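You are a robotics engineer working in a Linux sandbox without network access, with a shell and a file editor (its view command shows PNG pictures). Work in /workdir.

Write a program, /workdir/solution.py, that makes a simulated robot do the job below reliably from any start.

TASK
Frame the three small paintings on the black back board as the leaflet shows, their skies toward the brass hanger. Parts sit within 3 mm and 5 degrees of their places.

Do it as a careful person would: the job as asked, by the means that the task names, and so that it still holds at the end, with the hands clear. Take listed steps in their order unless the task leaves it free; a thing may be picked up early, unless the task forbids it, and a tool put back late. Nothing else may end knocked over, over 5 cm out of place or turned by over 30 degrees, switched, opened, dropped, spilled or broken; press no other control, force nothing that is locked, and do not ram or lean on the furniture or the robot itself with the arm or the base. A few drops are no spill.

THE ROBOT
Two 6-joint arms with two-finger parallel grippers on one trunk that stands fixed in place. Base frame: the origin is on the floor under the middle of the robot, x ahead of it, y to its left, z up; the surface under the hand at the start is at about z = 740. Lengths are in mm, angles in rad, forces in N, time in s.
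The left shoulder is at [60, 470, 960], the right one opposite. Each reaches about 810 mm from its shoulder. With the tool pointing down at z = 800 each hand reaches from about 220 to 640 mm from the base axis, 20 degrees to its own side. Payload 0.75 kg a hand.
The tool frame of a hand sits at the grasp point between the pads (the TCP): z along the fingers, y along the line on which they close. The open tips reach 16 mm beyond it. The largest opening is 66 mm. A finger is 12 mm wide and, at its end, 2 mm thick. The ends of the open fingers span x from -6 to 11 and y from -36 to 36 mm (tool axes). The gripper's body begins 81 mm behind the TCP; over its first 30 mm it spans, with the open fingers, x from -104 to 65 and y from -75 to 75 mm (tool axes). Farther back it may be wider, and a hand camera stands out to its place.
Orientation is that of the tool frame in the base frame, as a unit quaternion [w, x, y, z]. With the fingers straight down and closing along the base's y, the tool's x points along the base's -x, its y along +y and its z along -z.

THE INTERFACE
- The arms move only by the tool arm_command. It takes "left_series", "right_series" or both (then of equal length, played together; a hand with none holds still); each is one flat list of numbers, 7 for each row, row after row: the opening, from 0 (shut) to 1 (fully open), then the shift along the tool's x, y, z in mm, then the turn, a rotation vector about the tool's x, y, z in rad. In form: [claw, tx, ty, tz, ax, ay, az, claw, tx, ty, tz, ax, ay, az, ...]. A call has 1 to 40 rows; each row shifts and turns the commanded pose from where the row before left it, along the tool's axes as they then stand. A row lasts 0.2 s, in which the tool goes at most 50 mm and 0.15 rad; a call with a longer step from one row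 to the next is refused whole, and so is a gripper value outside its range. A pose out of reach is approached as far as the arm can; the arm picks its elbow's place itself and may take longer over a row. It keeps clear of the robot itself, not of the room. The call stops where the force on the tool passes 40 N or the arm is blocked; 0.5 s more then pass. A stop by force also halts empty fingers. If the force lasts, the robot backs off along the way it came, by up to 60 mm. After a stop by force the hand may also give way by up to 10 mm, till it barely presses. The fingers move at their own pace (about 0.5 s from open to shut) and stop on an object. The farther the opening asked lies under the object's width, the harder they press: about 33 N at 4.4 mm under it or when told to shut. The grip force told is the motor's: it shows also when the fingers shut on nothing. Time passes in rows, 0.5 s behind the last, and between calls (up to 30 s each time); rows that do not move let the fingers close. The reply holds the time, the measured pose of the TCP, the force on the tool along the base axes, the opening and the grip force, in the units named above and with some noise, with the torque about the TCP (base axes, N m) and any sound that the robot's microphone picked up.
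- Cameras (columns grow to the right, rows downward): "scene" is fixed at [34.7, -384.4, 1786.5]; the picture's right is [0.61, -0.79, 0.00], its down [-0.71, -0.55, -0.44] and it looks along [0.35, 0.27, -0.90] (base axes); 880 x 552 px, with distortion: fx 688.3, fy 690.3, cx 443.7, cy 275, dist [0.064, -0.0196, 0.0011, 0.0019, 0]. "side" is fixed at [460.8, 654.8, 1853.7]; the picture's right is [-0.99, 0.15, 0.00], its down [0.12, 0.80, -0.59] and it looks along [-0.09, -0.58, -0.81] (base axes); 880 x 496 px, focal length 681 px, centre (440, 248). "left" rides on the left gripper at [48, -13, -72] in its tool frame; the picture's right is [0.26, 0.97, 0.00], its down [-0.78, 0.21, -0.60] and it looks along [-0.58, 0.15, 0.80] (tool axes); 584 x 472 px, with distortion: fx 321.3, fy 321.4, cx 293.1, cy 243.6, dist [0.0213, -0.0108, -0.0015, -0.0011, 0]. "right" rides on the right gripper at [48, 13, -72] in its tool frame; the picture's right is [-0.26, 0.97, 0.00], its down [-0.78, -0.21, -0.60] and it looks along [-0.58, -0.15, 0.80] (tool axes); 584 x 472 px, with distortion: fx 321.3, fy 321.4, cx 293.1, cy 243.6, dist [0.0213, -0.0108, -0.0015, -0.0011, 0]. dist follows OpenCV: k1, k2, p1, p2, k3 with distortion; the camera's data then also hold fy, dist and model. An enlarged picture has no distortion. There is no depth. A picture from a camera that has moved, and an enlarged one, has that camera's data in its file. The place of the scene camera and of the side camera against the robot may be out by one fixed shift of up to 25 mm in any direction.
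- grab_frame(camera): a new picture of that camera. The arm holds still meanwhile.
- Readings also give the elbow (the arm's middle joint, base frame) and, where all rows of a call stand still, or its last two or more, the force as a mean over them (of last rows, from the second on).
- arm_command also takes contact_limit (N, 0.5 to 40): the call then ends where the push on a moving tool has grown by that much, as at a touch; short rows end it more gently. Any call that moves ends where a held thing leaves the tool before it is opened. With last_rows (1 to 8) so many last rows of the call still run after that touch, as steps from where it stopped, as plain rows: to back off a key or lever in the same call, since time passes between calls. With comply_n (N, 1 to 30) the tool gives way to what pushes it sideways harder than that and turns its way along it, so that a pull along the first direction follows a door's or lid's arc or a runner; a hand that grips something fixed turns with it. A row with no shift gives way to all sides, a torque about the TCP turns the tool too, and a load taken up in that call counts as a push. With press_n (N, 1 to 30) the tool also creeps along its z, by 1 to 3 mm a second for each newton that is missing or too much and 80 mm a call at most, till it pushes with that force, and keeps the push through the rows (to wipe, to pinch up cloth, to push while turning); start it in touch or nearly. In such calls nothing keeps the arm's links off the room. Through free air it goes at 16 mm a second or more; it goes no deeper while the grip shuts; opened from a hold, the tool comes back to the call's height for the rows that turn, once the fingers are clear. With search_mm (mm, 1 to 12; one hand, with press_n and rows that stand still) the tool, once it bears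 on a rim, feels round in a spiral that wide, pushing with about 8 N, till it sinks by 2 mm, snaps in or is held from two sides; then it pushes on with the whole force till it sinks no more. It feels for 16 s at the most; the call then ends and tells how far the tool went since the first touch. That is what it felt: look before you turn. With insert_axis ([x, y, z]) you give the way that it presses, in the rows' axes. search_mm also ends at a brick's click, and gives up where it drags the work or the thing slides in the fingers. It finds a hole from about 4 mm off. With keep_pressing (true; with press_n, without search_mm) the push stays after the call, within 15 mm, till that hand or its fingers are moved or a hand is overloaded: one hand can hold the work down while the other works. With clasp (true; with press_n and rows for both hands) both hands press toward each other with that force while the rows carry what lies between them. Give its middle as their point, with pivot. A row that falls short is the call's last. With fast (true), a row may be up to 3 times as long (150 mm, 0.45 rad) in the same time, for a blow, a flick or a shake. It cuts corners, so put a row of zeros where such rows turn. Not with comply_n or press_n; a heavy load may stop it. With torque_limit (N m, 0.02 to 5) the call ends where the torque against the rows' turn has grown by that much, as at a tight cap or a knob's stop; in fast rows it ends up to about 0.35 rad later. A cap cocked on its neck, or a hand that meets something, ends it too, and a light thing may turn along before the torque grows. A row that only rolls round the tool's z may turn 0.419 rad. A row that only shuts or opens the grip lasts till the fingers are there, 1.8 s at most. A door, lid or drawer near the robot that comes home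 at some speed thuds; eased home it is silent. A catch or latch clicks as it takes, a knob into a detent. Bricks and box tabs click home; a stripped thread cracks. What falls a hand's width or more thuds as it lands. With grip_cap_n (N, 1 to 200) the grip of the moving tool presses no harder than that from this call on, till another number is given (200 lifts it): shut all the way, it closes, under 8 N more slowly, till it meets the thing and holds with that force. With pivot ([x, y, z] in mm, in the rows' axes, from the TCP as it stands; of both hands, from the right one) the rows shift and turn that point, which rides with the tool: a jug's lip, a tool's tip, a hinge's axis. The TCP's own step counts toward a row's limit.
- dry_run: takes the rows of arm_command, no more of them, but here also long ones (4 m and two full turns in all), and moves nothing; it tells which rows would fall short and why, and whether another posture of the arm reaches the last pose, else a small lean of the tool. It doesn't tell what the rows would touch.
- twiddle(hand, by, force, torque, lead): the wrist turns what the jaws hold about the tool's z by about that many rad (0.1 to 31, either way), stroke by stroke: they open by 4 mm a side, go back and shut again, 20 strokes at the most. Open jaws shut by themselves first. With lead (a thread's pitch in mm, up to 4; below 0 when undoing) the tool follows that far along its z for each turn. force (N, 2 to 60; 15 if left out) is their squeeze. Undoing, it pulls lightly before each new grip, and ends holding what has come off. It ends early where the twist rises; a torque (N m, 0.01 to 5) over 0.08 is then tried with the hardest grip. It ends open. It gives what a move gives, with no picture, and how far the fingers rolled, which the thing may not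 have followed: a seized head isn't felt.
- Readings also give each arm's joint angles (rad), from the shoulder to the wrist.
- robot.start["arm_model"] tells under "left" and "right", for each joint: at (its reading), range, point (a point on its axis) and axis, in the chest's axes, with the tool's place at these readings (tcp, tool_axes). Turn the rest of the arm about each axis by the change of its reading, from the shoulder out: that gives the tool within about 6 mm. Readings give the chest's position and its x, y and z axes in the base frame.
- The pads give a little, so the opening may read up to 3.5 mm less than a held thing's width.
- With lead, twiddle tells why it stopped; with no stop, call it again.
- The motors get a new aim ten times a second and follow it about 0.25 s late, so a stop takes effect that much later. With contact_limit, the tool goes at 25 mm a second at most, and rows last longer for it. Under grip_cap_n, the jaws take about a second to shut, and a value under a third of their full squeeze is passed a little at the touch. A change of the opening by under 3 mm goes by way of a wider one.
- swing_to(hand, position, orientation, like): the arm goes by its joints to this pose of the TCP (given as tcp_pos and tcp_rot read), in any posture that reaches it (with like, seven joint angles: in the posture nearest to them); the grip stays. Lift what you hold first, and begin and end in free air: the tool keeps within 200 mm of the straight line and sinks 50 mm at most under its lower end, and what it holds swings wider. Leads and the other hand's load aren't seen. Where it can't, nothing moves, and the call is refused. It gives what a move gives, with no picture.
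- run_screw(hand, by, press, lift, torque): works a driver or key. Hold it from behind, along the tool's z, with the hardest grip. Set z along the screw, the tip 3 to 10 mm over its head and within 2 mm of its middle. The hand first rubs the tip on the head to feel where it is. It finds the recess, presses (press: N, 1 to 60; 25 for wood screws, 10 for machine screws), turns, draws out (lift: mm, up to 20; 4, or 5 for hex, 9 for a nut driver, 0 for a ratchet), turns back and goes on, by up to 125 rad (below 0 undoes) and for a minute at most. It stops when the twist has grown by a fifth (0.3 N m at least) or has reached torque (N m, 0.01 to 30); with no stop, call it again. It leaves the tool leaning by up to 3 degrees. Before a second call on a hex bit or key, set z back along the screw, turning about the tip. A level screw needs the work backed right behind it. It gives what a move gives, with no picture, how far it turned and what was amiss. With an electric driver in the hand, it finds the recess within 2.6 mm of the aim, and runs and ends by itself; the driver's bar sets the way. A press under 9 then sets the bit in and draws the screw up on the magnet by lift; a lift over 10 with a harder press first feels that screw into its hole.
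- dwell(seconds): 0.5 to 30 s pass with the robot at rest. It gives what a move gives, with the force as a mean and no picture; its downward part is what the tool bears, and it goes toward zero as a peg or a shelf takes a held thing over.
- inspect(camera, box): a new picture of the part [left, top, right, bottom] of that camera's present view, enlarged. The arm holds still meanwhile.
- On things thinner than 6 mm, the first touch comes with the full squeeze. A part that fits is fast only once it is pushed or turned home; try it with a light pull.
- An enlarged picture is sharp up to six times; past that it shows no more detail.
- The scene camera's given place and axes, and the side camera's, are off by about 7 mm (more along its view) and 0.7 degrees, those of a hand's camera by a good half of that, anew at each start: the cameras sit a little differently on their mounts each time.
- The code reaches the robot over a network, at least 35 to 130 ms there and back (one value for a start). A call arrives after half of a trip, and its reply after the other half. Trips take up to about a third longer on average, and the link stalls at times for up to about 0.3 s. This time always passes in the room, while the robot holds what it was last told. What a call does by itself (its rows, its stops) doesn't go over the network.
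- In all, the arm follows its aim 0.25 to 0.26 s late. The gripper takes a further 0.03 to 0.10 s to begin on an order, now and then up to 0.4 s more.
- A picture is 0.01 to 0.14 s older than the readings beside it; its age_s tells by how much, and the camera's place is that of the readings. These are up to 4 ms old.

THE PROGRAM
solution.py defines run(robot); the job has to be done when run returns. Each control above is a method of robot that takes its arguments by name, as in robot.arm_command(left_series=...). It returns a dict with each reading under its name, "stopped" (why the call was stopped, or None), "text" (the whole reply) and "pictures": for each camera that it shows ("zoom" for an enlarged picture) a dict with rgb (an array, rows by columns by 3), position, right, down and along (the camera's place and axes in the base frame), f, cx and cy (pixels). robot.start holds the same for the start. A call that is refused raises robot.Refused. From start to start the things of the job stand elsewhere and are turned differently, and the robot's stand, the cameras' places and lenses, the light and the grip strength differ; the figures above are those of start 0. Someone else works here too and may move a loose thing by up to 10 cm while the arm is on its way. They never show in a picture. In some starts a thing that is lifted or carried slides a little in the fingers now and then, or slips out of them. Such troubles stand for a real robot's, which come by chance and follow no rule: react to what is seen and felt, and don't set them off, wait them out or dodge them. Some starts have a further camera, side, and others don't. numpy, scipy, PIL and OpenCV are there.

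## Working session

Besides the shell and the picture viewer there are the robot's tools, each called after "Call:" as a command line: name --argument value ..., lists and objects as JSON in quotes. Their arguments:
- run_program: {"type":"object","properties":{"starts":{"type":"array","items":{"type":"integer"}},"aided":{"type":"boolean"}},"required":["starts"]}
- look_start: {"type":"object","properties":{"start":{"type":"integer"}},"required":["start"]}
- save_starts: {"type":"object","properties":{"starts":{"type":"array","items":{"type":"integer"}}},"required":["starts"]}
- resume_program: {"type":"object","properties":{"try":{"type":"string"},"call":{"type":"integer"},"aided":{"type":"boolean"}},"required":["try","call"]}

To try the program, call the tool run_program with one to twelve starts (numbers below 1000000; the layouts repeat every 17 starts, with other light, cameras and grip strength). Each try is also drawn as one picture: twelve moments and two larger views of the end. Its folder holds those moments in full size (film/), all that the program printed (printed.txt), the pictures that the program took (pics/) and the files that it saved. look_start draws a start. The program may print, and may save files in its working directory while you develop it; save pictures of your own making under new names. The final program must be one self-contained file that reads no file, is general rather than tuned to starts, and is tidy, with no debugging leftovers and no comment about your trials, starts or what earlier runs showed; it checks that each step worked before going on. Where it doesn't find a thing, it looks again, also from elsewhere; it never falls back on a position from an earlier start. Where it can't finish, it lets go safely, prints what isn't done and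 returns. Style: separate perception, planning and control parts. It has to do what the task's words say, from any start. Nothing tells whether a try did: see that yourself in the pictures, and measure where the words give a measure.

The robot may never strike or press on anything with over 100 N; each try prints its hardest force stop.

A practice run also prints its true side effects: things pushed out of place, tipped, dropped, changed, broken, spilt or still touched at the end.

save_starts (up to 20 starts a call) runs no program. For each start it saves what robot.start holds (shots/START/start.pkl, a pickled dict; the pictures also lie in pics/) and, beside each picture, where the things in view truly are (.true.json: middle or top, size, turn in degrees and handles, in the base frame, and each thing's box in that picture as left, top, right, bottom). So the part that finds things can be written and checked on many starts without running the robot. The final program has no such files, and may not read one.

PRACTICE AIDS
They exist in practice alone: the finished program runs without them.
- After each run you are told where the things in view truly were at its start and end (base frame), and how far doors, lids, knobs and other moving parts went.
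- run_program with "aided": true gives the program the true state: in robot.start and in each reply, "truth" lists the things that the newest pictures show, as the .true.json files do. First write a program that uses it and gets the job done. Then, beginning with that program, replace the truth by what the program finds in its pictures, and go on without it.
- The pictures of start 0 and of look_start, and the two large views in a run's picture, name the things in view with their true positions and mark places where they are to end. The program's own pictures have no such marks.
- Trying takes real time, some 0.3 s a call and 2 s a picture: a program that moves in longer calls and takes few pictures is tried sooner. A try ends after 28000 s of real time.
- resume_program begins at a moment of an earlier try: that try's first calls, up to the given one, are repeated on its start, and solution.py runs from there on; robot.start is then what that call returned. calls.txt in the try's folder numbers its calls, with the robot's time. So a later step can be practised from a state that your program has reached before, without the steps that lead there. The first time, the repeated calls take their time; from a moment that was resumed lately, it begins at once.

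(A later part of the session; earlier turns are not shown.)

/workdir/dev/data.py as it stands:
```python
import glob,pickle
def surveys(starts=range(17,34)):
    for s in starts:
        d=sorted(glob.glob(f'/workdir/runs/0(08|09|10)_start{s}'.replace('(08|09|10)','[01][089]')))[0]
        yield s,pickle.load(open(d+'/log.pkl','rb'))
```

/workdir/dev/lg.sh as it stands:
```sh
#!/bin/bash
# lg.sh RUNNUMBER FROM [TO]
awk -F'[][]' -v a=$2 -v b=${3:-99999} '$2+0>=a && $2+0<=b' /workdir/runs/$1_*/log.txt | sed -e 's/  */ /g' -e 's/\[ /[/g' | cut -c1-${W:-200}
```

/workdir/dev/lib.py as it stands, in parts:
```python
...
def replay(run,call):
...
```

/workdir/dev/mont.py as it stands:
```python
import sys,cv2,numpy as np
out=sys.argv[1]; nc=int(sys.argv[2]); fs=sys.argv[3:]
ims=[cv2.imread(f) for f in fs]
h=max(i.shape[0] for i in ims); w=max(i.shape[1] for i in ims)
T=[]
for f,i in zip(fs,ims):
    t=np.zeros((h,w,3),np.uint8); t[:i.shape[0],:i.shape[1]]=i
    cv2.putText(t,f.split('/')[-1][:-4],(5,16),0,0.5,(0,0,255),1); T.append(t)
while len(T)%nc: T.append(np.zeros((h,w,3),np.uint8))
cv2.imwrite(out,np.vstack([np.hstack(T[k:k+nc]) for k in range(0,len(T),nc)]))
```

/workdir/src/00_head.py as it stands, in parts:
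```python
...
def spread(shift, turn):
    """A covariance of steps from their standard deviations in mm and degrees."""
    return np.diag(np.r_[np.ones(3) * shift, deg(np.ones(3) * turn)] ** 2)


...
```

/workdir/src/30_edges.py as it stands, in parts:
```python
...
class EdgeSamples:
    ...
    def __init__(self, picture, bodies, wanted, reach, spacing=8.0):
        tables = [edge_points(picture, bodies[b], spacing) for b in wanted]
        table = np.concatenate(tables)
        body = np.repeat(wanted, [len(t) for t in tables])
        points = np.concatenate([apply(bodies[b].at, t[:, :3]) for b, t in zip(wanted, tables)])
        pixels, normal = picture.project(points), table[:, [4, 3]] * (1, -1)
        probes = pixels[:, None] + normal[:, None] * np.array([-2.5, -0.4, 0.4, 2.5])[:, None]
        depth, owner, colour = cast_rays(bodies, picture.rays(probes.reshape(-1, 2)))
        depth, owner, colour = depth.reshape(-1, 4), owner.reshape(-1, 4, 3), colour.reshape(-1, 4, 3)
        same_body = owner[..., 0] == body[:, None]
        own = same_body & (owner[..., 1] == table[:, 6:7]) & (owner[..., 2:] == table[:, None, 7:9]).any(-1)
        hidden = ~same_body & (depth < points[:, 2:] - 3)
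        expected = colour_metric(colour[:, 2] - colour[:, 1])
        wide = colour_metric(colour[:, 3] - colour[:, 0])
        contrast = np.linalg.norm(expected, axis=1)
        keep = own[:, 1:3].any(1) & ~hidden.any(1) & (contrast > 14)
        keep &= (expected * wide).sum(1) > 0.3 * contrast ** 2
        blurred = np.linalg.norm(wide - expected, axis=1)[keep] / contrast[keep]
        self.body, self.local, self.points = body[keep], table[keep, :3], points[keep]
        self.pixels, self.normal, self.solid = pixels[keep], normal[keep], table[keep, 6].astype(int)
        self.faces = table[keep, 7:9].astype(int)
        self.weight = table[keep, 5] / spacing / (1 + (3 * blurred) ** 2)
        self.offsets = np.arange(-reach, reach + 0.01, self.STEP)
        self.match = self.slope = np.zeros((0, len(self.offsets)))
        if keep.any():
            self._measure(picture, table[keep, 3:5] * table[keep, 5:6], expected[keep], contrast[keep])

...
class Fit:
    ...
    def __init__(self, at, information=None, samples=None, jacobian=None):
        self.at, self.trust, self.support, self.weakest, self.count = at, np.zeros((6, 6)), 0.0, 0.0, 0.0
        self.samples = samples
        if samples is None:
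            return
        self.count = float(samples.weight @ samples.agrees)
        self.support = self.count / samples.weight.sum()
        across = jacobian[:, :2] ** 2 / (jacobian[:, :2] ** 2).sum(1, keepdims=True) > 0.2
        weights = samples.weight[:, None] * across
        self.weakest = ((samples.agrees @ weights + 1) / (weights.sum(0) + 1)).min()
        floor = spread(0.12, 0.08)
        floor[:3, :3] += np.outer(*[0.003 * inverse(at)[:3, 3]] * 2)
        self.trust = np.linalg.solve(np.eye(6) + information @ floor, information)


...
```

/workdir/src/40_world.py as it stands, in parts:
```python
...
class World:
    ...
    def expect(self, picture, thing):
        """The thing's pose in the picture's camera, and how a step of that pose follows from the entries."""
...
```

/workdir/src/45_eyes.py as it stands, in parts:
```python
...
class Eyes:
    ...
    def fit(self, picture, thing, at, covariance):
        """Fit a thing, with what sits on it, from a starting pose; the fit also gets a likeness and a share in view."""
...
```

View /workdir/start0/pics/000_scene.png

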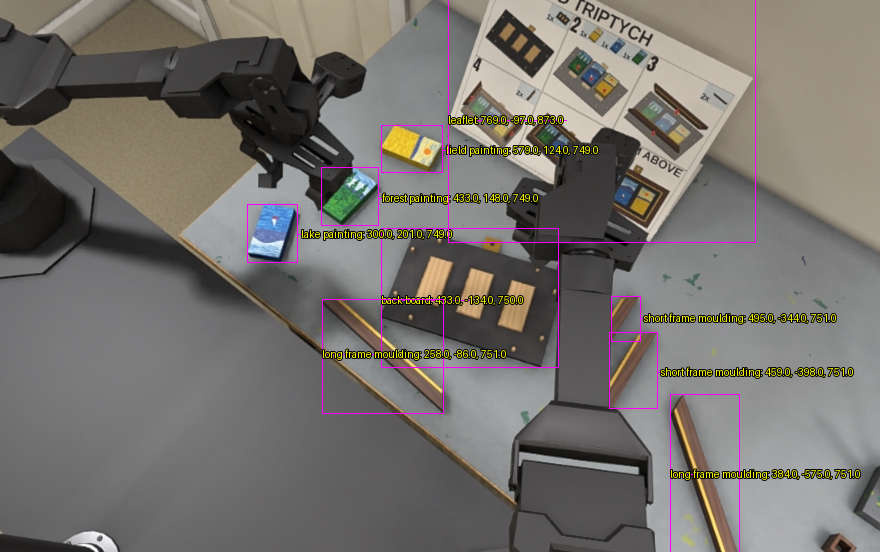

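```bash
cd /workdir && W=230 dev/lg.sh 020 60 260 | grep -v surprise
```

```text
[62] mv l n61 to [426. 150. 880.] miss [-2.7 -1.3 -0.2] dq [1795 967 -625 -41 -396 -2435] e [2.2 -3.5 6.9 9. -3.6 -2.2]
[63] fit left fores sup 0.82 wk 0.70 n 44 lk 0.71 v 0.95 d [-1.81 -0.17 -0.24 0.03 0.34 -0.12]
[64] mv l n4 to [426. 149. 800.] miss [-1.4 -1.9 0.1] dq [0 125 72 -10 -194 4] e [1.6 -0.9 1.2 8.9 -2.6 -2.7]
[65] fit left fores sup 0.96 wk 0.95 n 72 lk 0.68 v 0.96 d [-0.47 -0.2 -0.4 -0.01 0.21 -0.19]
[66] mv l n2 to [426. 149. 784.] miss [-0.5 -2.1 0.3] dq [1 30 8 -11 -34 4] e [0.7 0.6 -2.6 9.5 -1. -0.5]
[70] creep True 4 z 776.0 -0.5,-2.1,8.3/-4 -0.7,-1.9,5.8/-4 -0.8,-1.4,2.3/-5 -0.2,0.0,1.2/-5 -0.2,0.9,-1.2/-5
[75] creep True 5 z 760.0 -0.2,0.9,14.8/-5 -0.3,0.9,12.1/-5 -1.0,2.0,7.7/-5 -0.7,3.0,4.4/-5 -0.2,2.1,1.4/-5 -0.3,0.2,0.5/-5
[77] fit left fores* sup 0.77 wk 0.65 n 104 lk 0.62 v 0.91 d [-0.7 -0.05 -0.38 -0.23 0.04 -0.37]
[78] mv l n3 to [426. 148. 816.] miss [-1.1 -0.3 -0.6] dq [0 -104 -17 0 120 0] e [2.2 0.7 1.1 -0.8 0.5 2.2]
[79] mv l n7 to [391. 1. 816.] miss [0.2 -2.3 -0.1] dq [233 332 -641 2 305 220] e [0. 17.1 -33.3 6.1 21. 2.8]
[80] mv l n2 to [391. 1. 852.] miss [0.5 0.5 -4.3] dq [0 -53 -19 -6 67 -2] e [0.7 8.7 -2.3 -5.7 -1.4 9.9]
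[81] fit left back sup 0.98 wk 0.91 n 117 lk 0.95 v 0.26 d [-0.3 -0.82 -0.09 0.18 0.2 -0.04]
[81] fit left fores* sup 0.94 wk 0.89 n 122 lk 0.68 v 0.91 d [0.09 -0.01 -0.12 0.56 -0.31 0.03]
[82] mv l n2 to [391. 1. 807.] miss [1.6 -1.7 4. ] dq [1 34 72 7 -110 -10] e [-0.2 -6.2 -1.5 -0.7 -4.7 1.5]
[83] fit left back sup 0.99 wk 0.98 n 103 lk 0.95 v 0.23 d [-0.24 0.07 -0.15 0.18 -0.14 0.09]
[83] fit left fores* sup 0.84 wk 0.80 n 113 lk 0.70 v 0.91 d [-0.08 -0.08 -0.07 -0.05 0.11 0.02]
[84] mv l n2 to [391. 2. 791.] miss [0.4 -1.1 3.3] dq [2 25 20 -1 -32 1] e [0.3 -10.2 8.9 0.5 -9.8 1.8]
[85] fit left back sup 1.00 wk 1.00 n 120 lk 0.92 v 0.22 d [-0.09 -0.09 -0.1 0.11 -0.01 0.06]
[85] fit left fores* sup 0.78 wk 0.78 n 107 lk 0.66 v 0.91 d [-0.06 -0.08 -0.12 -0.01 0.02 0.05]
[92] creep True 7 z 763.0 1.5,-1.3,10.4/1 -1.2,0.4,4.3/-0 -1.8,0.7,1.7/-2 -2.2,1.5,-1.1/-2 -1.6,-1.4,-1.2/-3 -0.8,-1.3,-1.5/-4 -0.3,-0.9,-1.5/-3 0.1,-0.6,-1.7/-2
[93] fit left back sup 0.99 wk 0.97 n 117 lk 0.89 v 0.22 d [-0.09 0.14 0.05 0.06 0. 0.04]
[93] fit left fores* sup 0.73 wk 0.65 n 91 lk 0.65 v 0.91 d [-0.06 -0.03 -0.13 0.08 0.03 0.03]
[102] mv l n1 to [391. 2. 788.] miss [0. 3.4 -1.1] dq [4 -17 0 -7 8 8] e [-3.3 -3.6 11.2 -0.5 1. 2.6]
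[103] mv l n1 to [391. 2. 784.] miss [1.7 0.7 3.4] dq [3 10 -9 1 -9 -3] e [-3.1 -12. 11.9 -0.4 -8.6 2.8]
[106] creep False 11 z 761.0 1.0,-0.7,0.9/-3 -0.7,0.6,-2.4/-2 -0.7,0.7,-2.5/-2 -0.7,0.7,-2.5/-2 0.7,-0.4,-0.0/-3 0.8,-0.5,-0.0/-3 0.9,-0.8,-0.2/-3 0.9,-0.6,-0.4/-3 -0.5,1.7,-3.9/-2 2.7,-1.2,3.3/6 2.0,-3.3,3.1/6 0.7,-1.8,-0.8/6
[106] down 0 [0.71 -1.77 9.49 -0.69 -0.75 0.37]
[110] creep True 4 z 751.0 0.7,-1.8,9.5/6 -1.0,0.6,4.9/6 -0.9,0.6,4.1/6 -0.9,0.4,1.8/5 -1.1,0.0,-0.1/5
[110] down 1 [-1.09 0.01 -0.07 -0.26 -0.54 0.27]
[111] push 0 [-0.97 -0.04 -0.87 -0.34 -0.52 0.26]
[112] fit left back sup 1.00 wk 1.00 n 117 lk 0.89 v 0.22 d [-0.1 -0.08 -0.52 0.02 0.02 0. ]
[112] fit left fores* sup 0.74 wk 0.67 n 100 lk 0.66 v 0.91 d [-0.15 -0.03 0.03 0.06 0.66 0.03]
[112] push 1 [-0.25 -0.25 -0.24 -0.43 -0.46 0.19]
[115] mv l n2 to [389. 2. 808.] miss [-1. 0.7 0.1] dq [0 -52 -19 0 71 0] e [0.3 -4.5 8.4 1.2 -2.6 3.1]
[115] MOVE lake painting left lean 25 off -6 cost 5.2 place
[116] mv l n4 to [388. 2. 880.] miss [0.4 1.7 -0.6] dq [0 -67 -114 0 181 1] e [-2.2 -1.6 5.1 -0.1 0.9 -7.8]
[118] mv l n53 to [299. 205. 880.] miss [-0.6 0. 3. ] dq [-332 -611 1140 417 -293 3102] e [-3.3 -15.6 12.3 10.7 -9.9 -5.2]
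[119] fit left lake sup 0.97 wk 0.95 n 53 lk 0.81 v 1.00 d [-0.57 -0.22 -1.01 -0.06 0.08 -0.05]
[120] mv l n4 to [300. 205. 800.] miss [0.5 -0.8 0.1] dq [3 192 41 40 -198 -107] e [-1.2 3. -4.2 3.9 3.8 -6.6]
[121] fit left lake sup 0.97 wk 0.97 n 85 lk 0.80 v 1.00 d [0.14 0.14 -0.52 -0.02 0.13 -0.07]
[122] mv l n2 to [300. 205. 784.] miss [0.5 -1.2 0.4] dq [1 39 5 9 -42 -18] e [0.1 -1.8 1.4 6.4 -5.5 -5.2]
[125] creep True 3 z 776.0 0.5,-1.2,8.4/2 -0.2,-0.6,5.7/2 -0.4,-0.6,3.1/2 -0.6,-0.6,0.5/2
[131] creep True 6 z 760.0 -0.6,-0.6,16.5/2 -1.1,-0.3,14.1/5 -2.2,0.7,10.5/4 -2.7,1.6,7.4/2 -2.0,1.5,5.1/2 -1.1,1.1,1.9/0 0.3,0.2,0.5/2
[133] fit left lake * sup 0.98 wk 0.97 n 118 lk 0.75 v 0.93 d [-1.29 -0.01 -0.47 0.36 0.28 0.18]
[134] mv l n3 to [301. 204. 815.] miss [0.8 -0.1 0.7] dq [-1 -136 -8 -45 132 81] e [-0.2 0.4 -4.5 -3.2 4.7 6.4]
[136] mv l n53 to [386. -68. 815.] miss [1.1 -0.1 -4.1] dq [531 650 -1254 -882 171 -2716] e [-0.1 20.9 -27.6 -2.8 14.9 -10.2]
[137] mv l n2 to [386. -68. 851.] miss [-0.1 0.4 -4.3] dq [0 -58 -21 14 63 -26] e [0.4 7.4 -0.5 -1.9 -1.1 1.2]
[138] fit left back sup 0.92 wk 0.88 n 138 lk 0.86 v 0.37 d [-0.15 0.25 -0.3 0.11 -0.06 -0.07]
[138] fit left lake * sup 0.80 wk 0.59 n 96 lk 0.69 v 0.93 d [-0.02 -0.04 -0.35 -0.05 -0.32 0.06]
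[139] mv l n2 to [386. -68. 807.] miss [0.7 -1.4 3.6] dq [0 41 58 -12 -93 43] e [1.1 -4.4 -1.3 -4.8 -2.2 3.9]
[140] fit left back sup 0.99 wk 0.99 n 206 lk 0.86 v 0.34 d [-0.23 -0.27 -0.78 -0. 0.05 0.06]
[140] fit left lake * sup 0.91 wk 0.78 n 107 lk 0.72 v 0.93 d [0.04 -0.09 -0.19 -0.3 -0.17 0.02]
[141] mv l n2 to [386. -68. 791.] miss [1.2 -1.8 3.8] dq [0 28 7 -1 -20 11] e [1.1 -5.8 2.1 -7.9 -7.5 7.7]
[142] fit left back sup 0.99 wk 0.98 n 187 lk 0.88 v 0.31 d [-0.04 0.01 0.33 0.09 0.09 -0.02]
[142] fit left lake * sup 0.94 wk 0.87 n 115 lk 0.73 v 0.93 d [0. -0.07 -0.11 -0.19 -0.11 0.02]
[145] creep True 3 z 763.0 2.1,-1.9,11.0/1 -0.3,-0.0,2.3/1 -0.3,-0.3,2.0/3 -0.6,-0.3,-0.3/1
[146] fit left back sup 0.98 wk 0.98 n 167 lk 0.86 v 0.27 d [-0.13 0.14 0.28 0.1 0.05 -0.02]
[146] fit left lake * sup 0.93 wk 0.82 n 114 lk 0.72 v 0.93 d [0. -0.05 -0.08 -0.15 -0.1 0.02]
[151] creep True 5 z 761.0 0.1,-0.5,2.2/1 -0.5,-0.6,1.3/1 -1.3,0.5,-1.7/2 -1.3,0.6,-2.0/2 -1.0,0.8,-2.7/1 -0.4,0.2,-2.7/3
[151] down 0 [-0.39 0.19 7.6 -0.16 -0.04 0.19]
[156] creep False 5 z 751.0 -0.4,0.2,7.6/3 -0.0,-0.6,5.8/1 0.8,-1.6,5.8/-1 0.3,-1.4,4.8/-1 0.9,-1.2,3.9/3 0.9,-0.9,3.5/4
[156] down 1 [0.87 -0.9 3.52 -0.7 -0.78 0.23]
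[157] push 0 [-0.83 0.33 -0.08 -0.52 -0.32 0.05]
[158] fit left back sup 0.99 wk 0.99 n 157 lk 0.85 v 0.23 d [-0.15 -0.03 -0.21 0.09 0.07 -0.02]
[158] fit left lake * sup 0.95 wk 0.87 n 116 lk 0.72 v 0.93 d [-0.34 -0.03 0.04 0.01 0.85 0.1 ]
[158] push 1 [0.07 -0.01 0.38 -0.63 -0.21 0.01]
[161] mv l n2 to [385. -67. 807.] miss [1.2 -1.8 4.6] dq [0 -56 -8 12 58 -30] e [0.2 -10.6 8.5 -5.6 -12.7 4.7]
[161] MOVE field painting left lean 10 off -4 cost 8.9 (array([265., 140.]), np.float64(-90.0))
[162] mv l n4 to [384. -65. 880.] miss [-1.6 3.2 -4.9] dq [0 -99 -36 20 123 -60] e [0.6 0.4 13.3 -0.5 4.2 5.5]
[165] mv l n71 to [561. 139. 880.] miss [-0.7 1.2 -1.1] dq [-610 -31 -14 548 105 4242] e [-1. -0.3 3.9 -0.1 2.2 -4.4]
[166] fit left field sup 0.75 wk 0.59 n 48 lk 0.79 v 0.99 d [0.82 0.06 0.88 -0.02 0.02 0.02]
[167] mv l n4 to [574. 131. 800.] miss [-0.9 -1.3 0.4] dq [2 166 -59 3 -110 -9] e [1.3 3.2 -7.5 3.8 7.1 -0.4]
[168] fit left field sup 0.92 wk 0.88 n 84 lk 0.82 v 1.00 d [0.13 0.33 0.43 -0.05 0.02 -0.02]
[169] mv l n2 to [574. 131. 784.] miss [-0.9 1.1 -2.5] dq [-1 19 18 -4 -37 -4] e [-0.5 4.4 -0.9 -1. 3.8 0.5]
[170] creep True 1 z 776.0 -0.9,1.1,5.5/-1 -0.5,1.0,0.5/-2
[179] mv l n1 to [574. 131. 766.] miss [-0.3 -1.3 -3.5] dq [1 -33 36 3 -13 -5] e [-0.4 13.1 -13.9 8. 3.8 -2.3]
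[180] mv l n1 to [574. 131. 762.] miss [0.9 -0.5 -0.1] dq [0 -6 14 -8 -11 1] e [-0.3 5.5 -10.7 0.3 3.6 -1.1]
[182] mv l n1 to [574. 131. 766.] miss [-0.3 -1.9 0.1] dq [-1 -7 -18 2 22 0] e [1.4 3.3 -6.4 4.7 1.4 -1.3]
[183] mv l n1 to [574. 131. 762.] miss [-0.8 -0.4 -3. ] dq [-1 3 7 -4 -8 0] e [1.2 2. 6.2 0.5 -7.9 -3.8]
[183] creep True 9 z 760.0 -0.5,1.0,16.5/-2 0.2,0.6,14.6/-1 0.4,0.8,13.1/-1 0.4,0.5,9.7/-2 0.0,0.8,7.8/-2 0.2,0.8,4.7/-2 1.1,0.1,1.1/-2 1.6,-0.3,1.1/-2 0.6,0.4,-3.1/-5 -1.5,1.1,-3.3/-2
[185] fit left field* sup 0.89 wk 0.84 n 104 lk 0.76 v 0.90 d [-0.04 0.04 -0.19 0.49 0.13 0.03]
[186] mv l n3 to [574. 131. 812.] miss [-1.2 2.1 -5.4] dq [-2 -69 -48 0 120 14] e [-0.3 -5.2 27.8 -4.5 -18.3 1.9]
[187] mv l n14 to [265. 145. 812.] miss [-2.4 -0.2 3.9] dq [413 -777 1452 52 -695 69] e [5. -10.7 -0.8 -2.7 15.3 16. ]
[188] fit left field* sup 0.72 wk 0.45 n 84 lk 0.70 v 0.90 d [0.07 -0.08 -0.26 -0.07 0.02 0. ]
[189] mv l n3 to [265. 145. 766.] miss [0.6 3.3 -0.5] dq [-5 132 16 46 -149 -66] e [-5. -3.6 10. -2.6 -6.9 -4.1]
[193] creep True 4 z 739.0 -3.3,0.7,9.5/-0 -3.9,-0.4,5.4/4 -5.3,-1.3,2.3/6 -3.9,-0.7,1.0/6 -2.9,-0.0,0.5/6
[196] mv l n2 to [266. 148. 791.] miss [-1.5 1.4 0.8] dq [0 -96 -4 -34 98 40] e [0.1 -5.2 5.1 2.4 3.5 -5.4]
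[196] MOVE field painting right lean 18 off 5 cost 4.3 place
[197] mv l n3 to [264. 150. 842.] miss [-1.7 2.8 -2. ] dq [0 -122 -31 -34 151 42] e [0.2 -0.3 8.1 -2.9 0.4 -2.7]
[199] mv l n37 to [237. 217. 986.] miss [-1.3 2.5 1.4] dq [12 -374 -87 -151 568 -2453] e [2.2 -6.9 2.6 -5.3 9.2 -8.6]
[203] mv r n35 to [263. 132. 880.] miss [0.4 0.4 -2.1] dq [2248 1368 -1324 144 -343 2881] e [4. 15.1 -24.7 -15.7 17. 2.3]
[204] fit right field sup 0.85 wk 0.72 n 55 lk 0.86 v 1.00 d [2.73 -0.91 0.43 -0.05 -0.01 -0.15]
[205] mv r n4 to [264. 135. 800.] miss [0.3 1.6 1. ] dq [-3 83 101 26 -193 -25] e [-0.2 7.6 -18.2 1.8 9.8 3.7]
[206] fit right field sup 0.80 wk 0.62 n 83 lk 0.81 v 0.99 d [0.3 -0.2 0.24 -0.03 0.21 0.02]
[207] mv r n2 to [264. 135. 784.] miss [0.9 -0.2 0.9] dq [0 15 25 2 -44 -10] e [-3. -1.8 0.9 6. 0.5 -5.5]
[210] creep True 3 z 776.0 0.9,-0.2,8.9/0 0.6,-1.2,4.9/2 -0.2,-2.4,-0.6/3 0.1,-1.3,-2.1/3
[217] creep True 7 z 760.0 0.1,-1.3,13.9/3 0.3,-0.9,12.4/3 0.5,-0.6,9.9/2 0.2,-0.3,6.6/4 0.6,0.4,3.9/4 0.9,1.2,3.6/3 0.7,1.2,1.1/3 -0.5,-0.3,-2.8/5
[219] fit right field* sup 0.84 wk 0.48 n 97 lk 0.69 v 0.81 d [-3.23 -0.15 0.64 -0.15 0.6 -0.19]
[220] mv r n3 to [264. 134. 812.] miss [-0.7 -0.6 -4.6] dq [7 -87 -17 -31 101 28] e [2.4 5.6 3.5 -5.8 -5.4 9.2]
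[221] mv r n23 to [401. -138. 812.] miss [-1.3 -1.9 0.4] dq [-528 -273 520 104 261 -2136] e [-4.5 -5.7 11.1 8.1 -1.2 -6.8]
[222] mv r n2 to [401. -138. 848.] miss [-1.8 -0.3 -0.8] dq [5 -50 -37 -11 81 23] e [-1.8 -0.6 6.2 9.3 -0.1 -2.3]
[223] fit right back sup 0.99 wk 0.99 n 75 lk 0.88 v 0.10 d [-0.24 0.11 -1.24 0.13 -0.03 0.16]
[223] fit right field* sup 0.83 wk 0.60 n 95 lk 0.76 v 0.81 d [-0.45 0.12 0.19 0.48 0.17 -0.06]
[224] mv r n2 to [401. -138. 803.] miss [-0.2 -0.3 -0.2] dq [3 74 20 -11 -95 -19] e [-1.5 -1. 3.2 3.3 -2.4 -4.8]
[225] fit right back sup 0.79 wk 0.77 n 68 lk 0.81 v 0.15 d [-0.07 -0.37 -0.04 -0.13 0.02 -0.27]
[225] fit right field* sup 0.87 wk 0.60 n 100 lk 0.75 v 0.81 d [-0.46 0.08 0.26 0.19 -0.09 0.03]
[226] mv r n2 to [401. -138. 787.] miss [-3.4 -1.1 -3.2] dq [3 28 3 -1 -29 1] e [1.6 3.4 7.7 2.8 0.4 -5.4]
[227] fit right back sup 0.87 wk 0.82 n 111 lk 0.85 v 0.17 d [0.22 -0.18 -0.17 -0.22 0.1 -0.09]
[227] fit right field* sup 0.80 wk 0.16 n 92 lk 0.75 v 0.81 d [-0.49 0.04 0.2 0.11 -0.13 0.07]
[227] fit right field* sup 0.89 wk 0.57 n 106 lk 0.75 v 0.83 d [2.13 0.05 0.26 0.07 -0.28 0.09]
[233] creep True 6 z 763.0 -1.0,-1.3,3.7/7 -2.0,-0.8,0.9/8 -0.1,1.0,0.5/10 0.0,1.1,0.5/10 0.0,1.1,0.5/10 0.1,1.1,0.4/10 -0.6,0.5,-1.4/8
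[234] fit right back sup 0.87 wk 0.84 n 111 lk 0.87 v 0.16 d [-0.04 0.21 0.19 -0.06 0.08 -0.04]
[234] fit right field* sup 0.93 wk 0.79 n 111 lk 0.75 v 0.83 d [-0.06 0.03 0.18 0.04 -0.16 0.04]
[234] creep True 0 z 761.0 -0.4,0.1,0.2/8
[234] down 0 [-0.44 0.12 10.54 -0.38 0.32 0.44]
[239] creep True 5 z 751.0 -0.4,0.1,10.5/8 -0.7,0.0,10.1/9 -0.2,-0.4,8.3/9 0.2,-0.5,5.2/7 -0.0,0.1,3.1/5 0.1,-0.2,0.6/5
[239] down 1 [0.06 -0.19 0.62 -0.34 0.41 0.29]
[240] push 0 [0.33 0.13 -0.08 -0.23 0.39 0.28]
[241] fit right back sup 0.98 wk 0.96 n 124 lk 0.93 v 0.13 d [-0.21 -0.04 0.1 -0.12 0.05 -0.06]
[241] fit right field* sup 0.94 wk 0.79 n 112 lk 0.77 v 0.83 d [0. 0.01 0.1 0.05 -0.27 0. ]
[241] push 1 [0.33 -0.17 -0.13 -0.26 0.31 0.28]
[244] mv r n2 to [398. -138. 803.] miss [-0.8 0.6 -0.8] dq [0 -64 -6 -4 69 15] e [0.3 2.5 -0.7 4.7 0.7 -2.4]
[244] MOVE long moulding right lean 0 off 3 cost 3.0 place
[245] mv r n4 to [397. -137. 880.] miss [-0.7 0.3 0.6] dq [0 -113 -70 -6 178 38] e [-1.1 0. -1. 6.2 3.6 5.3]
[246] mv r n20 to [386. -572. 880.] miss [-1.2 4.9 -5.3] dq [-995 -551 859 -211 -558 -1814] e [-0.4 9.5 8.6 27.1 -6.8 -12.5]
[247] fit right long sup 1.00 wk 1.00 n 83 lk 0.86 v 0.65 d [-0.66 -0.13 1.22 -0.21 0.07 0.05]
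[247] fit right short sup 0.81 wk 0.81 n 45 lk 0.86 v 0.85 d [-0.45 -0.01 -0.22 0.06 0.02 0.12]
[248] mv r n4 to [386. -572. 800.] miss [-2.1 0.4 -0.5] dq [1 176 65 -26 -253 12] e [-2.9 -1.4 5.1 5.7 1. -9.7]
[249] fit right long sup 0.87 wk 0.83 n 106 lk 0.81 v 0.66 d [-0.22 0.56 0.76 -0.16 0.25 -0. ]
[250] mv r n2 to [386. -572. 784.] miss [-0.4 0.9 -0.7] dq [3 43 2 -6 -50 10] e [-2.4 1.3 1.6 12.9 -1.4 -20.6]
[253] creep True 3 z 776.0 -0.4,0.9,7.3/-8 -0.7,0.9,5.2/-8 0.3,0.3,2.6/-8 0.1,0.3,0.3/-8
[259] creep True 6 z 760.0 0.1,0.3,16.3/-8 0.2,0.4,13.1/-8 0.3,0.5,11.2/-9 0.5,0.1,9.8/-9 -0.1,0.3,6.6/-9 -0.4,0.4,4.1/-9 -1.0,0.7,0.2/-10
```

```bash
cd /workdir && W=330 dev/lg.sh 020 261 500 | grep -v surprise; tail -5 runs/020_start17/calls.txt | cut -c1-200
```

```text
[261] fit right long * sup 0.86 wk 0.80 n 149 lk 0.77 v 0.60 d [0.46 0.01 -0.12 -0.21 -0.03 -0.42]
[262] mv r n3 to [384. -571. 815.] miss [0.1 0.4 2.3] dq [1 -153 -15 -6 164 7] e [-1. -5.8 -1.6 5.5 7.9 -8.1]
[264] mv r n35 to [319. -70. 815.] miss [-0.3 -4.9 -4.3] dq [1302 359 -626 -16 273 3745] e [-1.5 3.6 10.5 -9.9 0.2 1.3]
[265] mv r n2 to [319. -70. 851.] miss [0.2 -1.7 -0.6] dq [1 -63 -40 11 87 -2] e [1.5 -1.5 5. -10. -0.6 7.7]
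[266] fit right back sup 1.00 wk 1.00 n 136 lk 0.91 v 0.16 d [2.2 -0.84 0.22 -0.25 -0.41 -0.11]
[266] fit right long * sup 0.87 wk 0.81 n 143 lk 0.76 v 0.60 d [0.61 -0.02 -0.02 0.02 0.09 0.04]
[267] mv r n3 to [319. -72. 806.] miss [2.6 -2.7 -1.2] dq [-2 76 33 12 -111 -7] e [-3.8 -1. 6.6 -10.9 -7.2 -2.9]
[268] fit right back sup 0.93 wk 0.83 n 87 lk 0.90 v 0.14 d [0.05 -0.21 0.04 0.12 0.04 0.03]
[268] fit right long * sup 0.93 wk 0.81 n 154 lk 0.76 v 0.60 d [0.4 0.05 -0.04 0.13 0.03 0.02]
[269] mv r n2 to [319. -72. 793.] miss [1.7 -0.9 0.1] dq [5 27 -4 13 -24 3] e [0.2 0.3 -0.8 -12.1 0.3 0.8]
[270] fit right back sup 1.00 wk 1.00 n 70 lk 0.87 v 0.12 d [-0.39 0.05 0.33 -0.08 0.3 0.24]
[270] fit right long * sup 0.93 wk 0.81 n 154 lk 0.76 v 0.60 d [0.35 0.05 0.01 0.12 0.03 0.02]
[279] mv r n1 to [319. -72. 792.] miss [2. -4.4 -3.2] dq [-7 -14 -11 13 30 -7] e [-5.5 3.9 5.4 -9. -0.6 -7.1]
[280] mv r n1 to [319. -72. 788.] miss [1.2 -2.1 -2.2] dq [6 4 -4 9 -8 7] e [-1. 2.7 3.9 -10.1 -3.9 6.3]
[282] creep True 10 z 766.0 2.0,1.8,7.0/4 -0.7,1.0,5.6/6 -1.6,1.7,3.5/6 -1.3,1.5,1.6/6 0.9,-0.2,-1.9/6 0.8,-0.6,-2.1/6 0.3,-1.7,-2.2/6 0.6,-1.6,-2.8/6 -0.1,-1.2,-3.3/8 0.9,0.6,-0.6/-4 0.4,0.4,-0.4/-4
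[283] fit right back sup 1.00 wk 1.00 n 73 lk 0.82 v 0.11 d [-0.29 -0.18 0.42 -0.1 0.29 0.23]
[283] fit right long * sup 0.93 wk 0.81 n 154 lk 0.77 v 0.60 d [0.27 0.04 0.02 0.09 0.11 0.07]
[295] creep True 12 z 764.0 1.6,0.3,1.4/-5 -1.6,0.1,1.2/-5 -1.8,0.1,1.1/-5 -2.9,0.5,1.0/-5 -2.0,0.0,-0.6/-4 -0.8,-0.6,-1.9/-4 -0.8,-0.6,-2.3/-4 -0.9,-0.5,-2.5/-4 -0.9,-0.5,-2.5/-2 -0.9,-0.5,-2.8/-1 -1.0,-0.6,-2.9/-1 -1.1,-0.5,-3.0/-1 -1.0,-0.6,-3.0/-1
[295] down 0 [-1.04 -0.61 10.04 0.67 0.24 -0.07]
[303] creep False 8 z 751.0 -1.0,-0.6,10.0/-1 -1.1,-0.5,10.0/-1 0.2,-0.2,8.4/6 0.1,-0.1,7.8/6 0.3,0.0,6.1/6 0.5,-0.4,3.2/7 0.6,-0.1,1.3/7 0.5,-0.2,1.3/7 0.5,-0.1,1.2/7
[303] down 1 [0.47 -0.05 1.19 0.65 0.44 0.41]
[304] push 0 [0.36 0.18 0.91 0.86 0.67 0.43]
[305] fit right back sup 0.93 wk 0.86 n 75 lk 0.71 v 0.11 d [1.41 -0.09 0.72 0.13 0.24 0.61]
[305] fit right long * sup 0.92 wk 0.81 n 155 lk 0.78 v 0.60 d [0.16 0.01 0.29 -0.38 -0.47 0.12]
[305] push 1 [-0.08 0.37 0.75 0.77 0.37 0.23]
[308] mv r n2 to [321. -73. 807.] miss [0.2 -3.6 -0.7] dq [0 -67 -13 1 81 -1] e [-0.7 -5.9 14. -11.1 -6.2 -0.6]
[308] MOVE long moulding right lean 0 off -25 cost 3.9 place
[309] mv r n4 to [321. -77. 880.] miss [0. -4.6 -1.9] dq [0 -116 -71 3 188 -5] e [-1.6 -1.6 9.7 -9.7 4.7 -3.2]
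[311] mv r n44 to [257. -61. 880.] miss [2.2 -2.2 -1.1] dq [128 -49 76 39 -29 -2946] e [2.1 3.3 -1.2 -21.1 6. 4.9]
[312] fit right long sup 0.99 wk 0.99 n 76 lk 0.77 v 0.59 d [-0.28 -1.36 2.11 -0.08 0.28 0.07]
[313] mv r n4 to [256. -62. 800.] miss [4.1 -1.2 -1. ] dq [-2 133 71 21 -213 -7] e [-4.1 5.3 -5.7 -14.4 3.2 -6.6]
[314] fit right long sup 0.96 wk 0.96 n 69 lk 0.83 v 0.58 d [0.85 -0.88 1.67 0.02 -0.18 0.01]
[315] mv r n2 to [256. -62. 784.] miss [3.4 -1. -0.7] dq [4 24 13 13 -41 6] e [-2.6 2.4 -1.5 -14.6 -2.2 4. ]
[318] creep True 3 z 776.0 3.4,-1.0,7.3/-3 2.4,-0.9,4.9/-3 0.6,-1.0,2.6/-3 -0.1,-1.0,0.1/-3
[323] creep True 5 z 760.0 -0.1,-1.0,16.1/-3 -1.2,-2.6,10.8/-4 -1.2,-2.4,7.9/-4 -0.8,-1.3,5.0/-3 -0.7,-1.1,2.3/-4 -0.4,0.1,0.7/-4
[325] fit right long * sup 0.85 wk 0.85 n 172 lk 0.67 v 0.53 d [-0.74 -0.99 1.15 -4.25 -0.27 -0.41]
[326] mv r n3 to [255. -61. 815.] miss [2.3 -5.3 -1.2] dq [27 -124 10 -69 92 67] e [-1.8 -3.5 12.5 -21.1 -0.5 4.3]
[328] mv r n45 to [465. -95. 815.] miss [-1. -1. -3.4] dq [-430 369 -705 164 380 2575] e [-2. 5.3 1.9 5.2 0.5 -3. ]
[329] mv r n2 to [465. -95. 851.] miss [0.5 -0.8 -2.8] dq [1 -47 -44 -5 84 7] e [-0.9 11.2 -11.7 -2.5 9.7 4.3]
[330] fit right back sup 0.92 wk 0.88 n 176 lk 0.90 v 0.25 d [1.15 -0.04 0.27 -0.64 -0.35 0.26]
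[330] fit right long * sup 0.96 wk 0.96 n 146 lk 0.82 v 0.53 d [-0.74 1.27 -0.56 2.86 0.32 0.26]
[331] mv r n2 to [466. -95. 806.] miss [2.3 0.4 -2.3] dq [12 15 116 -24 -180 7] e [-0.6 10. -11.4 -5. -0.7 -3. ]
[332] fit right back sup 0.93 wk 0.91 n 147 lk 0.89 v 0.16 d [0.11 -0.61 -0.39 0.06 -0.13 0.05]
[332] fit right long * sup 0.81 wk 0.79 n 103 lk 0.80 v 0.53 d [0.2 0.15 -0.04 0.57 0.18 0.08]
[333] mv r n2 to [465. -95. 793.] miss [-1.4 -0.8 -3.9] dq [3 7 23 4 -35 4] e [0.7 2.1 10. -0.4 -9.3 3.4]
[334] fit right back sup 0.87 wk 0.79 n 155 lk 0.89 v 0.14 d [0.02 -0.1 -0.03 0.12 0.05 0.06]
[334] fit right long * sup 0.90 wk 0.81 n 111 lk 0.79 v 0.53 d [0.78 0.09 0.05 0.42 0.22 0.09]
[339] mv r n1 to [465. -95. 792.] miss [0.6 -1.3 -6.4] dq [-3 -26 19 1 -7 -6] e [-2.8 12.8 -2.3 1.2 -5.3 -1.1]
[340] mv r n1 to [465. -95. 788.] miss [-0.6 -0.4 -2.1] dq [3 -6 4 -1 -3 1] e [-0.7 4. -0.2 2.4 0.5 -4.6]
[347] creep True 11 z 766.0 -1.7,1.3,2.6/-3 -1.3,2.7,-2.2/-2 0.7,0.8,-1.5/-3 0.8,0.7,-1.5/-3 0.6,0.9,-3.4/-3 0.0,1.0,-0.1/3 0.0,1.0,0.1/3 0.9,-0.0,1.7/5 1.0,-0.2,1.9/5 2.1,-0.9,2.2/6 1.1,0.1,-1.6/10 0.8,0.2,-1.9/8
[348] fit right back sup 0.71 wk 0.69 n 122 lk 0.87 v 0.13 d [0.29 -0.14 -0.06 0.09 -0.05 0.01]
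[348] fit right long * sup 0.91 wk 0.81 n 104 lk 0.75 v 0.53 d [0.29 0.02 0.06 0.15 0.05 -0.01]
[348] creep True 0 z 764.0 -0.4,0.1,-0.1/8
[348] down 0 [-0.41 0.11 12.93 -0.11 -0.2 0.44]
[353] creep False 5 z 751.0 -0.4,0.1,12.9/8 1.4,-0.4,13.0/8 0.9,-1.0,11.0/5 0.9,-1.0,10.2/4 1.0,-1.0,9.9/6 1.1,-1.0,9.9/6
[353] down 1 [1.06 -0.99 9.93 -0.93 -0.99 0.36]
[354] push 0 [1.59 -0.43 7.56 -0.87 -1.08 0.37]
[355] fit right back sup 0.65 wk 0.64 n 108 lk 0.86 v 0.12 d [-0.1 0.06 -0.19 0.08 0.07 -0.04]
[355] fit right long * sup 0.70 wk 0.11 n 72 lk 0.70 v 0.53 d [0.64 -0.3 -0.08 0.07 0.52 -0.67]
[355] fit right long * sup 0.80 wk 0.80 n 77 lk 0.76 v 0.52 d [0.62 0.32 -1.24 0.86 4.13 0.47]
[355] push 1 [0.93 -0.28 6.22 0.01 3.18 0.8 ]
[358] mv r n2 to [465. -95. 811.] miss [0.4 -0.1 -3.6] dq [0 -55 -17 -1 72 2] e [-0.2 12.6 -11.9 -1.3 6.9 -2.1]
[358] MOVE short moulding right lean 0 off 3 cost 3.0 place
[359] mv r n4 to [465. -95. 880.] miss [1.3 1.1 1. ] dq [0 -84 -93 -1 177 5] e [-0.7 2. -7. 1.7 -0.8 4. ]
[360] mv r n24 to [496. -342. 880.] miss [-0.1 0.7 1.2] dq [-450 -344 612 -30 -251 -2071] e [-1.2 -10.1 12.5 6.8 -17. -1.8]
[361] fit right short sup 0.99 wk 0.99 n 66 lk 0.78 v 0.74 d [-0.04 -0.33 1.21 -0.16 0.05 0.01]
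[362] mv r n4 to [496. -342. 800.] miss [-1.4 2.8 -0.4] dq [2 145 58 -7 -189 2] e [3. -1. 3.6 10.8 -3.2 -12.8]
[363] fit right short sup 0.91 wk 0.91 n 98 lk 0.80 v 0.75 d [-0.47 0.29 0.56 -0.09 0.37 -0.07]
[364] mv r n2 to [496. -342. 784.] miss [-0.3 2.2 -0. ] dq [-2 32 2 -11 -33 13] e [1.2 0.6 -1. 10.4 0. -4.3]
[368] creep True 4 z 776.0 -0.3,2.2,8.0/1 0.3,0.5,5.9/5 -0.3,-0.4,3.6/7 -0.4,-0.4,1.0/7 -0.6,-0.5,0.5/7
[373] creep True 5 z 760.0 -0.6,-0.5,16.5/7 -0.6,-0.7,12.9/7 -1.5,-1.0,9.7/6 -2.2,-1.1,5.7/6 -1.3,-0.8,2.6/6 -0.5,-0.4,-0.0/6
[375] fit right short* sup 0.66 wk 0.66 n 119 lk 0.76 v 0.64 d [0.59 0.62 0.7 1.37 0.54 0.22]
[376] mv r n3 to [497. -341. 815.] miss [-0.8 2.6 0.3] dq [12 -110 -18 -31 129 30] e [1.6 4. -8.7 11.8 12.8 -3.6]
[377] mv r n9 to [395. -193. 815.] miss [1.9 0.7 2.3] dq [400 -57 106 -2 -51 456] e [-2.2 -5.8 0.9 1.9 -6.8 -7.9]
[378] mv r n2 to [395. -193. 850.] miss [1.2 -0.4 1.3] dq [2 -59 -30 0 102 5] e [-0.7 -3.7 1.1 -4.2 -3.1 0.6]
[379] fit right back sup 0.79 wk 0.72 n 109 lk 0.91 v 0.14 d [-0.8 0.58 0.75 0.13 0.72 0.29]
[379] fit right short* sup 0.92 wk 0.89 n 142 lk 0.72 v 0.64 d [0.62 -0.19 -0.18 -0.46 0.12 -0.04]
[380] mv r n3 to [396. -193. 805.] miss [-0.8 0.4 0.9] dq [0 89 30 5 -116 -6] e [1.5 -4.5 4.3 1.1 -3. 5. ]
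[381] fit right back sup 0.92 wk 0.92 n 81 lk 0.88 v 0.08 d [-0.56 0.82 -0.06 0.13 0.46 0.09]
[381] fit right short* sup 0.89 wk 0.89 n 148 lk 0.77 v 0.64 d [0.45 -0.15 -0.15 -0.38 0.04 0. ]
[382] mv r n2 to [396. -193. 792.] miss [0.2 -0.5 -1.3] dq [-1 30 3 1 -32 -8] e [-1.7 2.3 1. 1.4 -3.2 -2.2]
[383] fit right back sup 0.88 wk 0.88 n 43 lk 0.94 v 0.06 d [-0.14 0.02 -0.23 0.09 0.1 -0.09]
[383] fit right short* sup 0.88 wk 0.88 n 148 lk 0.78 v 0.64 d [0.28 -0.12 -0.1 -0.33 0.01 0.01]
[385] creep True 2 z 766.0 0.7,-0.9,5.4/-0 0.2,-0.7,3.1/0 0.1,-0.7,0.1/1
[386] fit right back sup 0.92 wk 0.92 n 46 lk 0.95 v 0.06 d [-0.12 -0.14 0.27 0.21 0.09 -0.05]
[386] fit right short* sup 0.88 wk 0.88 n 146 lk 0.78 v 0.64 d [0.23 -0.1 -0.07 -0.3 0.02 0. ]
[394] creep True 8 z 764.0 0.5,-1.1,2.0/1 0.4,-0.6,0.2/1 0.2,-0.7,-0.1/1 0.1,-0.8,-0.3/1 -0.3,-1.1,-1.1/1 -0.5,-0.9,-1.2/1 -0.5,-0.8,-1.2/1 -0.5,-0.7,-1.2/1 -0.4,-0.4,-1.5/1
[394] down 0 [-0.37 -0.42 11.5 -0.21 0.33 0.06]
[403] creep False 9 z 751.0 -0.4,-0.4,11.5/1 -2.0,1.2,7.3/-3 -1.7,1.0,5.1/-5 -1.6,1.1,3.2/-5 -1.7,1.2,2.0/-5 -1.6,1.2,1.6/-3 -1.1,1.6,1.5/-3 -1.0,1.5,1.2/-4 -0.9,1.6,1.0/-4 -0.8,1.6,1.0/-1
[403] down 1 [-0.78 1.64 1. -0.26 1.03 -0.05]
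[404] push 0 [-0.99 1.45 0.99 -0.22 1.03 -0.03]
[405] fit right back sup 0.97 wk 0.95 n 66 lk 0.95 v 0.07 d [-0.1 -0.24 0.5 0.41 0.22 0.05]
[405] fit right short* sup 0.89 wk 0.89 n 152 lk 0.78 v 0.64 d [0.61 -0.36 -0.03 -0.24 -0.64 -0.32]
[405] push 1 [-1.1 0.59 0.84 -0.44 1. -0.13]
[408] mv r n2 to [395. -191. 806.] miss [1.2 0.8 -0.9] dq [0 -73 -11 -1 85 1] e [0.1 7.7 -10.3 -0.9 6.5 -0.5]
[408] MOVE short moulding right lean 10 off 19 cost 4.1 place
[409] mv r n4 to [396. -191. 880.] miss [1.5 0.3 0.6] dq [0 -129 -68 -1 198 2] e [-1.2 -2.2 1.3 -0.9 -7.8 2.8]
[410] mv r n11 to [476. -395. 880.] miss [-1.4 0.9 -1.2] dq [-519 44 -61 11 157 -596] e [-0.7 -0.7 5.8 7.1 -3.1 3.8]
[411] fit right short sup 0.81 wk 0.73 n 59 lk 0.62 v 0.79 d [0.1 -0.21 1.3 -0.18 0.03 0.09]
[412] mv r n4 to [476. -395. 800.] miss [1.3 2.8 -0.2] dq [1 136 63 -6 -200 -8] e [3.5 4.6 -8. 6.1 2.4 -6.1]
[413] fit right short sup 0.90 wk 0.90 n 97 lk 0.67 v 0.69 d [-0.64 -0.05 1.05 -0.07 0.26 -0.04]
[414] mv r n2 to [476. -395. 784.] miss [-0.5 0.2 -0.4] dq [-2 27 14 -6 -39 6] e [-2.1 1.7 -0.9 6.9 2.7 -5.5]
[417] creep True 3 z 776.0 -0.5,0.2,7.6/-0 -0.6,0.4,6.0/2 -0.4,0.6,2.6/2 -0.6,0.2,0.0/3
[423] creep True 6 z 760.0 -0.6,0.2,16.0/3 -1.4,0.3,12.6/3 -1.5,0.1,10.5/3 -2.8,-0.3,6.7/5 -1.3,-0.9,4.6/5 -0.1,-0.9,1.7/5 -0.1,-0.7,-0.1/5
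[425] fit right short* sup 0.84 wk 0.84 n 133 lk 0.67 v 0.57 d [0.64 0.09 0.1 -0.03 0.5 0.01]
[426] mv r n3 to [478. -395. 815.] miss [-0.7 3.3 0. ] dq [3 -113 -12 -9 123 11] e [2.6 2.4 -3.6 12.3 5.8 -5.4]
[428] mv r n45 to [371. 52. 815.] miss [1.5 -0.1 -0.4] dq [914 495 -954 -194 187 -2122] e [-1.2 9. -16.4 -3.2 9.8 -4.8]
[429] mv r n2 to [371. 51. 851.] miss [-1.3 0.7 -1. ] dq [0 -47 -31 8 72 -10] e [3.5 -4.3 12. -3.3 -10. -0.9]
[430] fit right back sup 0.76 wk 0.69 n 104 lk 0.86 v 0.15 d [-0.18 -1.57 -0.64 -0.3 0.02 -0.26]
[430] fit right short* sup 0.85 wk 0.85 n 137 lk 0.67 v 0.57 d [0.26 -0.19 -0.21 -0.5 -0.08 0.06]
[431] mv r n3 to [370. 52. 806.] miss [-0.7 -2.6 -0.2] dq [-3 53 44 0 -96 23] e [-0.9 -15.3 31. -0.9 -13.6 2.5]
[432] fit right back sup 0.47 wk 0.46 n 42 lk 0.63 v 0.07 d [0.44 -0.48 -0.92 -0.09 0.03 -0.05]
[432] fit right back sup 0.47 wk 0.46 n 41 lk 0.62 v 0.07 d [0.49 -0.73 -0.95 -0.3 -0.03 -0.14]
[432] Traceback (most recent call last):
[432] real time 693.3491175174713 cpu 29.523055944
428 643.2 s arm_command
429 644.4 s arm_command
430 644.5 s grab_frame
431 646.0 s arm_command
432 646.1 s grab_frame
```

```bash
cd /workdir && python3 - <<'E'
import re
p='src/30_edges.py'; s=open(p).read()
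s=s.replace("""        self.weight = table[keep, 5] / spacing / (1 + (3 * blurred) ** 2)
""","""        self.weight = table[keep, 5] / spacing / (1 + (3 * blurred) ** 2)
        self.clarity = np.minimum(contrast[keep] / 45, 1) ** 2
""")
s=s.replace("""        self.count = float(samples.weight @ samples.agrees)
        self.support = self.count / samples.weight.sum()
        across = jacobian[:, :2] ** 2 / (jacobian[:, :2] ** 2).sum(1, keepdims=True) > 0.2
        weights = samples.weight[:, None] * across
""","""        weight = samples.weight * np.where(samples.agrees, 1, samples.clarity)
        self.count = float(weight @ samples.agrees)
        self.support = self.count / weight.sum()
        weights = weight[:, None] * (jacobian[:, :2] ** 2 > 0.2 * (jacobian[:, :2] ** 2).sum(1, keepdims=True))
""")
open(p,'w').write(s)
E
cat > dev/t1.py <<'E'
from lib import *
run=sys.argv[1]; out=[]
for call in map(int,sys.argv[2:]):
    e,w,p=replay(run,call)
    for th in [w.board]+[t for t in w.parts if t.holder]:
        at,doubt=w.expect(p,th)[0],w.doubt(p,th)
        f=e.fit(p,th,at,2*doubt+spread(0.7,0.5))
        print(call,th.kind.name,'%.2f %.2f %.0f'%(f.support,f.weakest,f.count), 'clar',np.histogram(f.samples.clarity[~f.samples.agrees],[0,.2,.4,.6,.8,1.01])[0])
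E
cd dev && python3 t1.py 020 225 348 355 379 430 432; cd ..; python3 dev/mont.py v/a.png 2 runs/020_start17/fit_{432,430,348,379}.jpg
```

```text
225 back board 0.79 0.77 68 clar [ 0  0  0  0 20]
225 field painting 0.86 0.56 100 clar [ 0  0  0  0 16]
348 back board 0.71 0.69 122 clar [ 0  0  0  0 52]
348 long moulding 0.92 0.81 105 clar [ 3  0  1  0 34]
355 back board 0.65 0.64 108 clar [ 0  0  0  0 61]
355 long moulding 0.76 0.76 77 clar [ 0  0  0  0 69]
379 back board 0.79 0.72 109 clar [ 0  0  0  0 30]
379 short moulding 0.92 0.89 142 clar [ 0  0  0  0 49]
430 back board 0.79 0.73 104 clar [ 0  0 14  0 20]
430 short moulding 0.90 0.90 135 clar [ 0  0 21  0  9]
432 back board 0.52 0.51 42 clar [ 0  0 21  0 27]
432 short moulding 0.89 0.89 139 clar [ 0  0 22  0 14]
```

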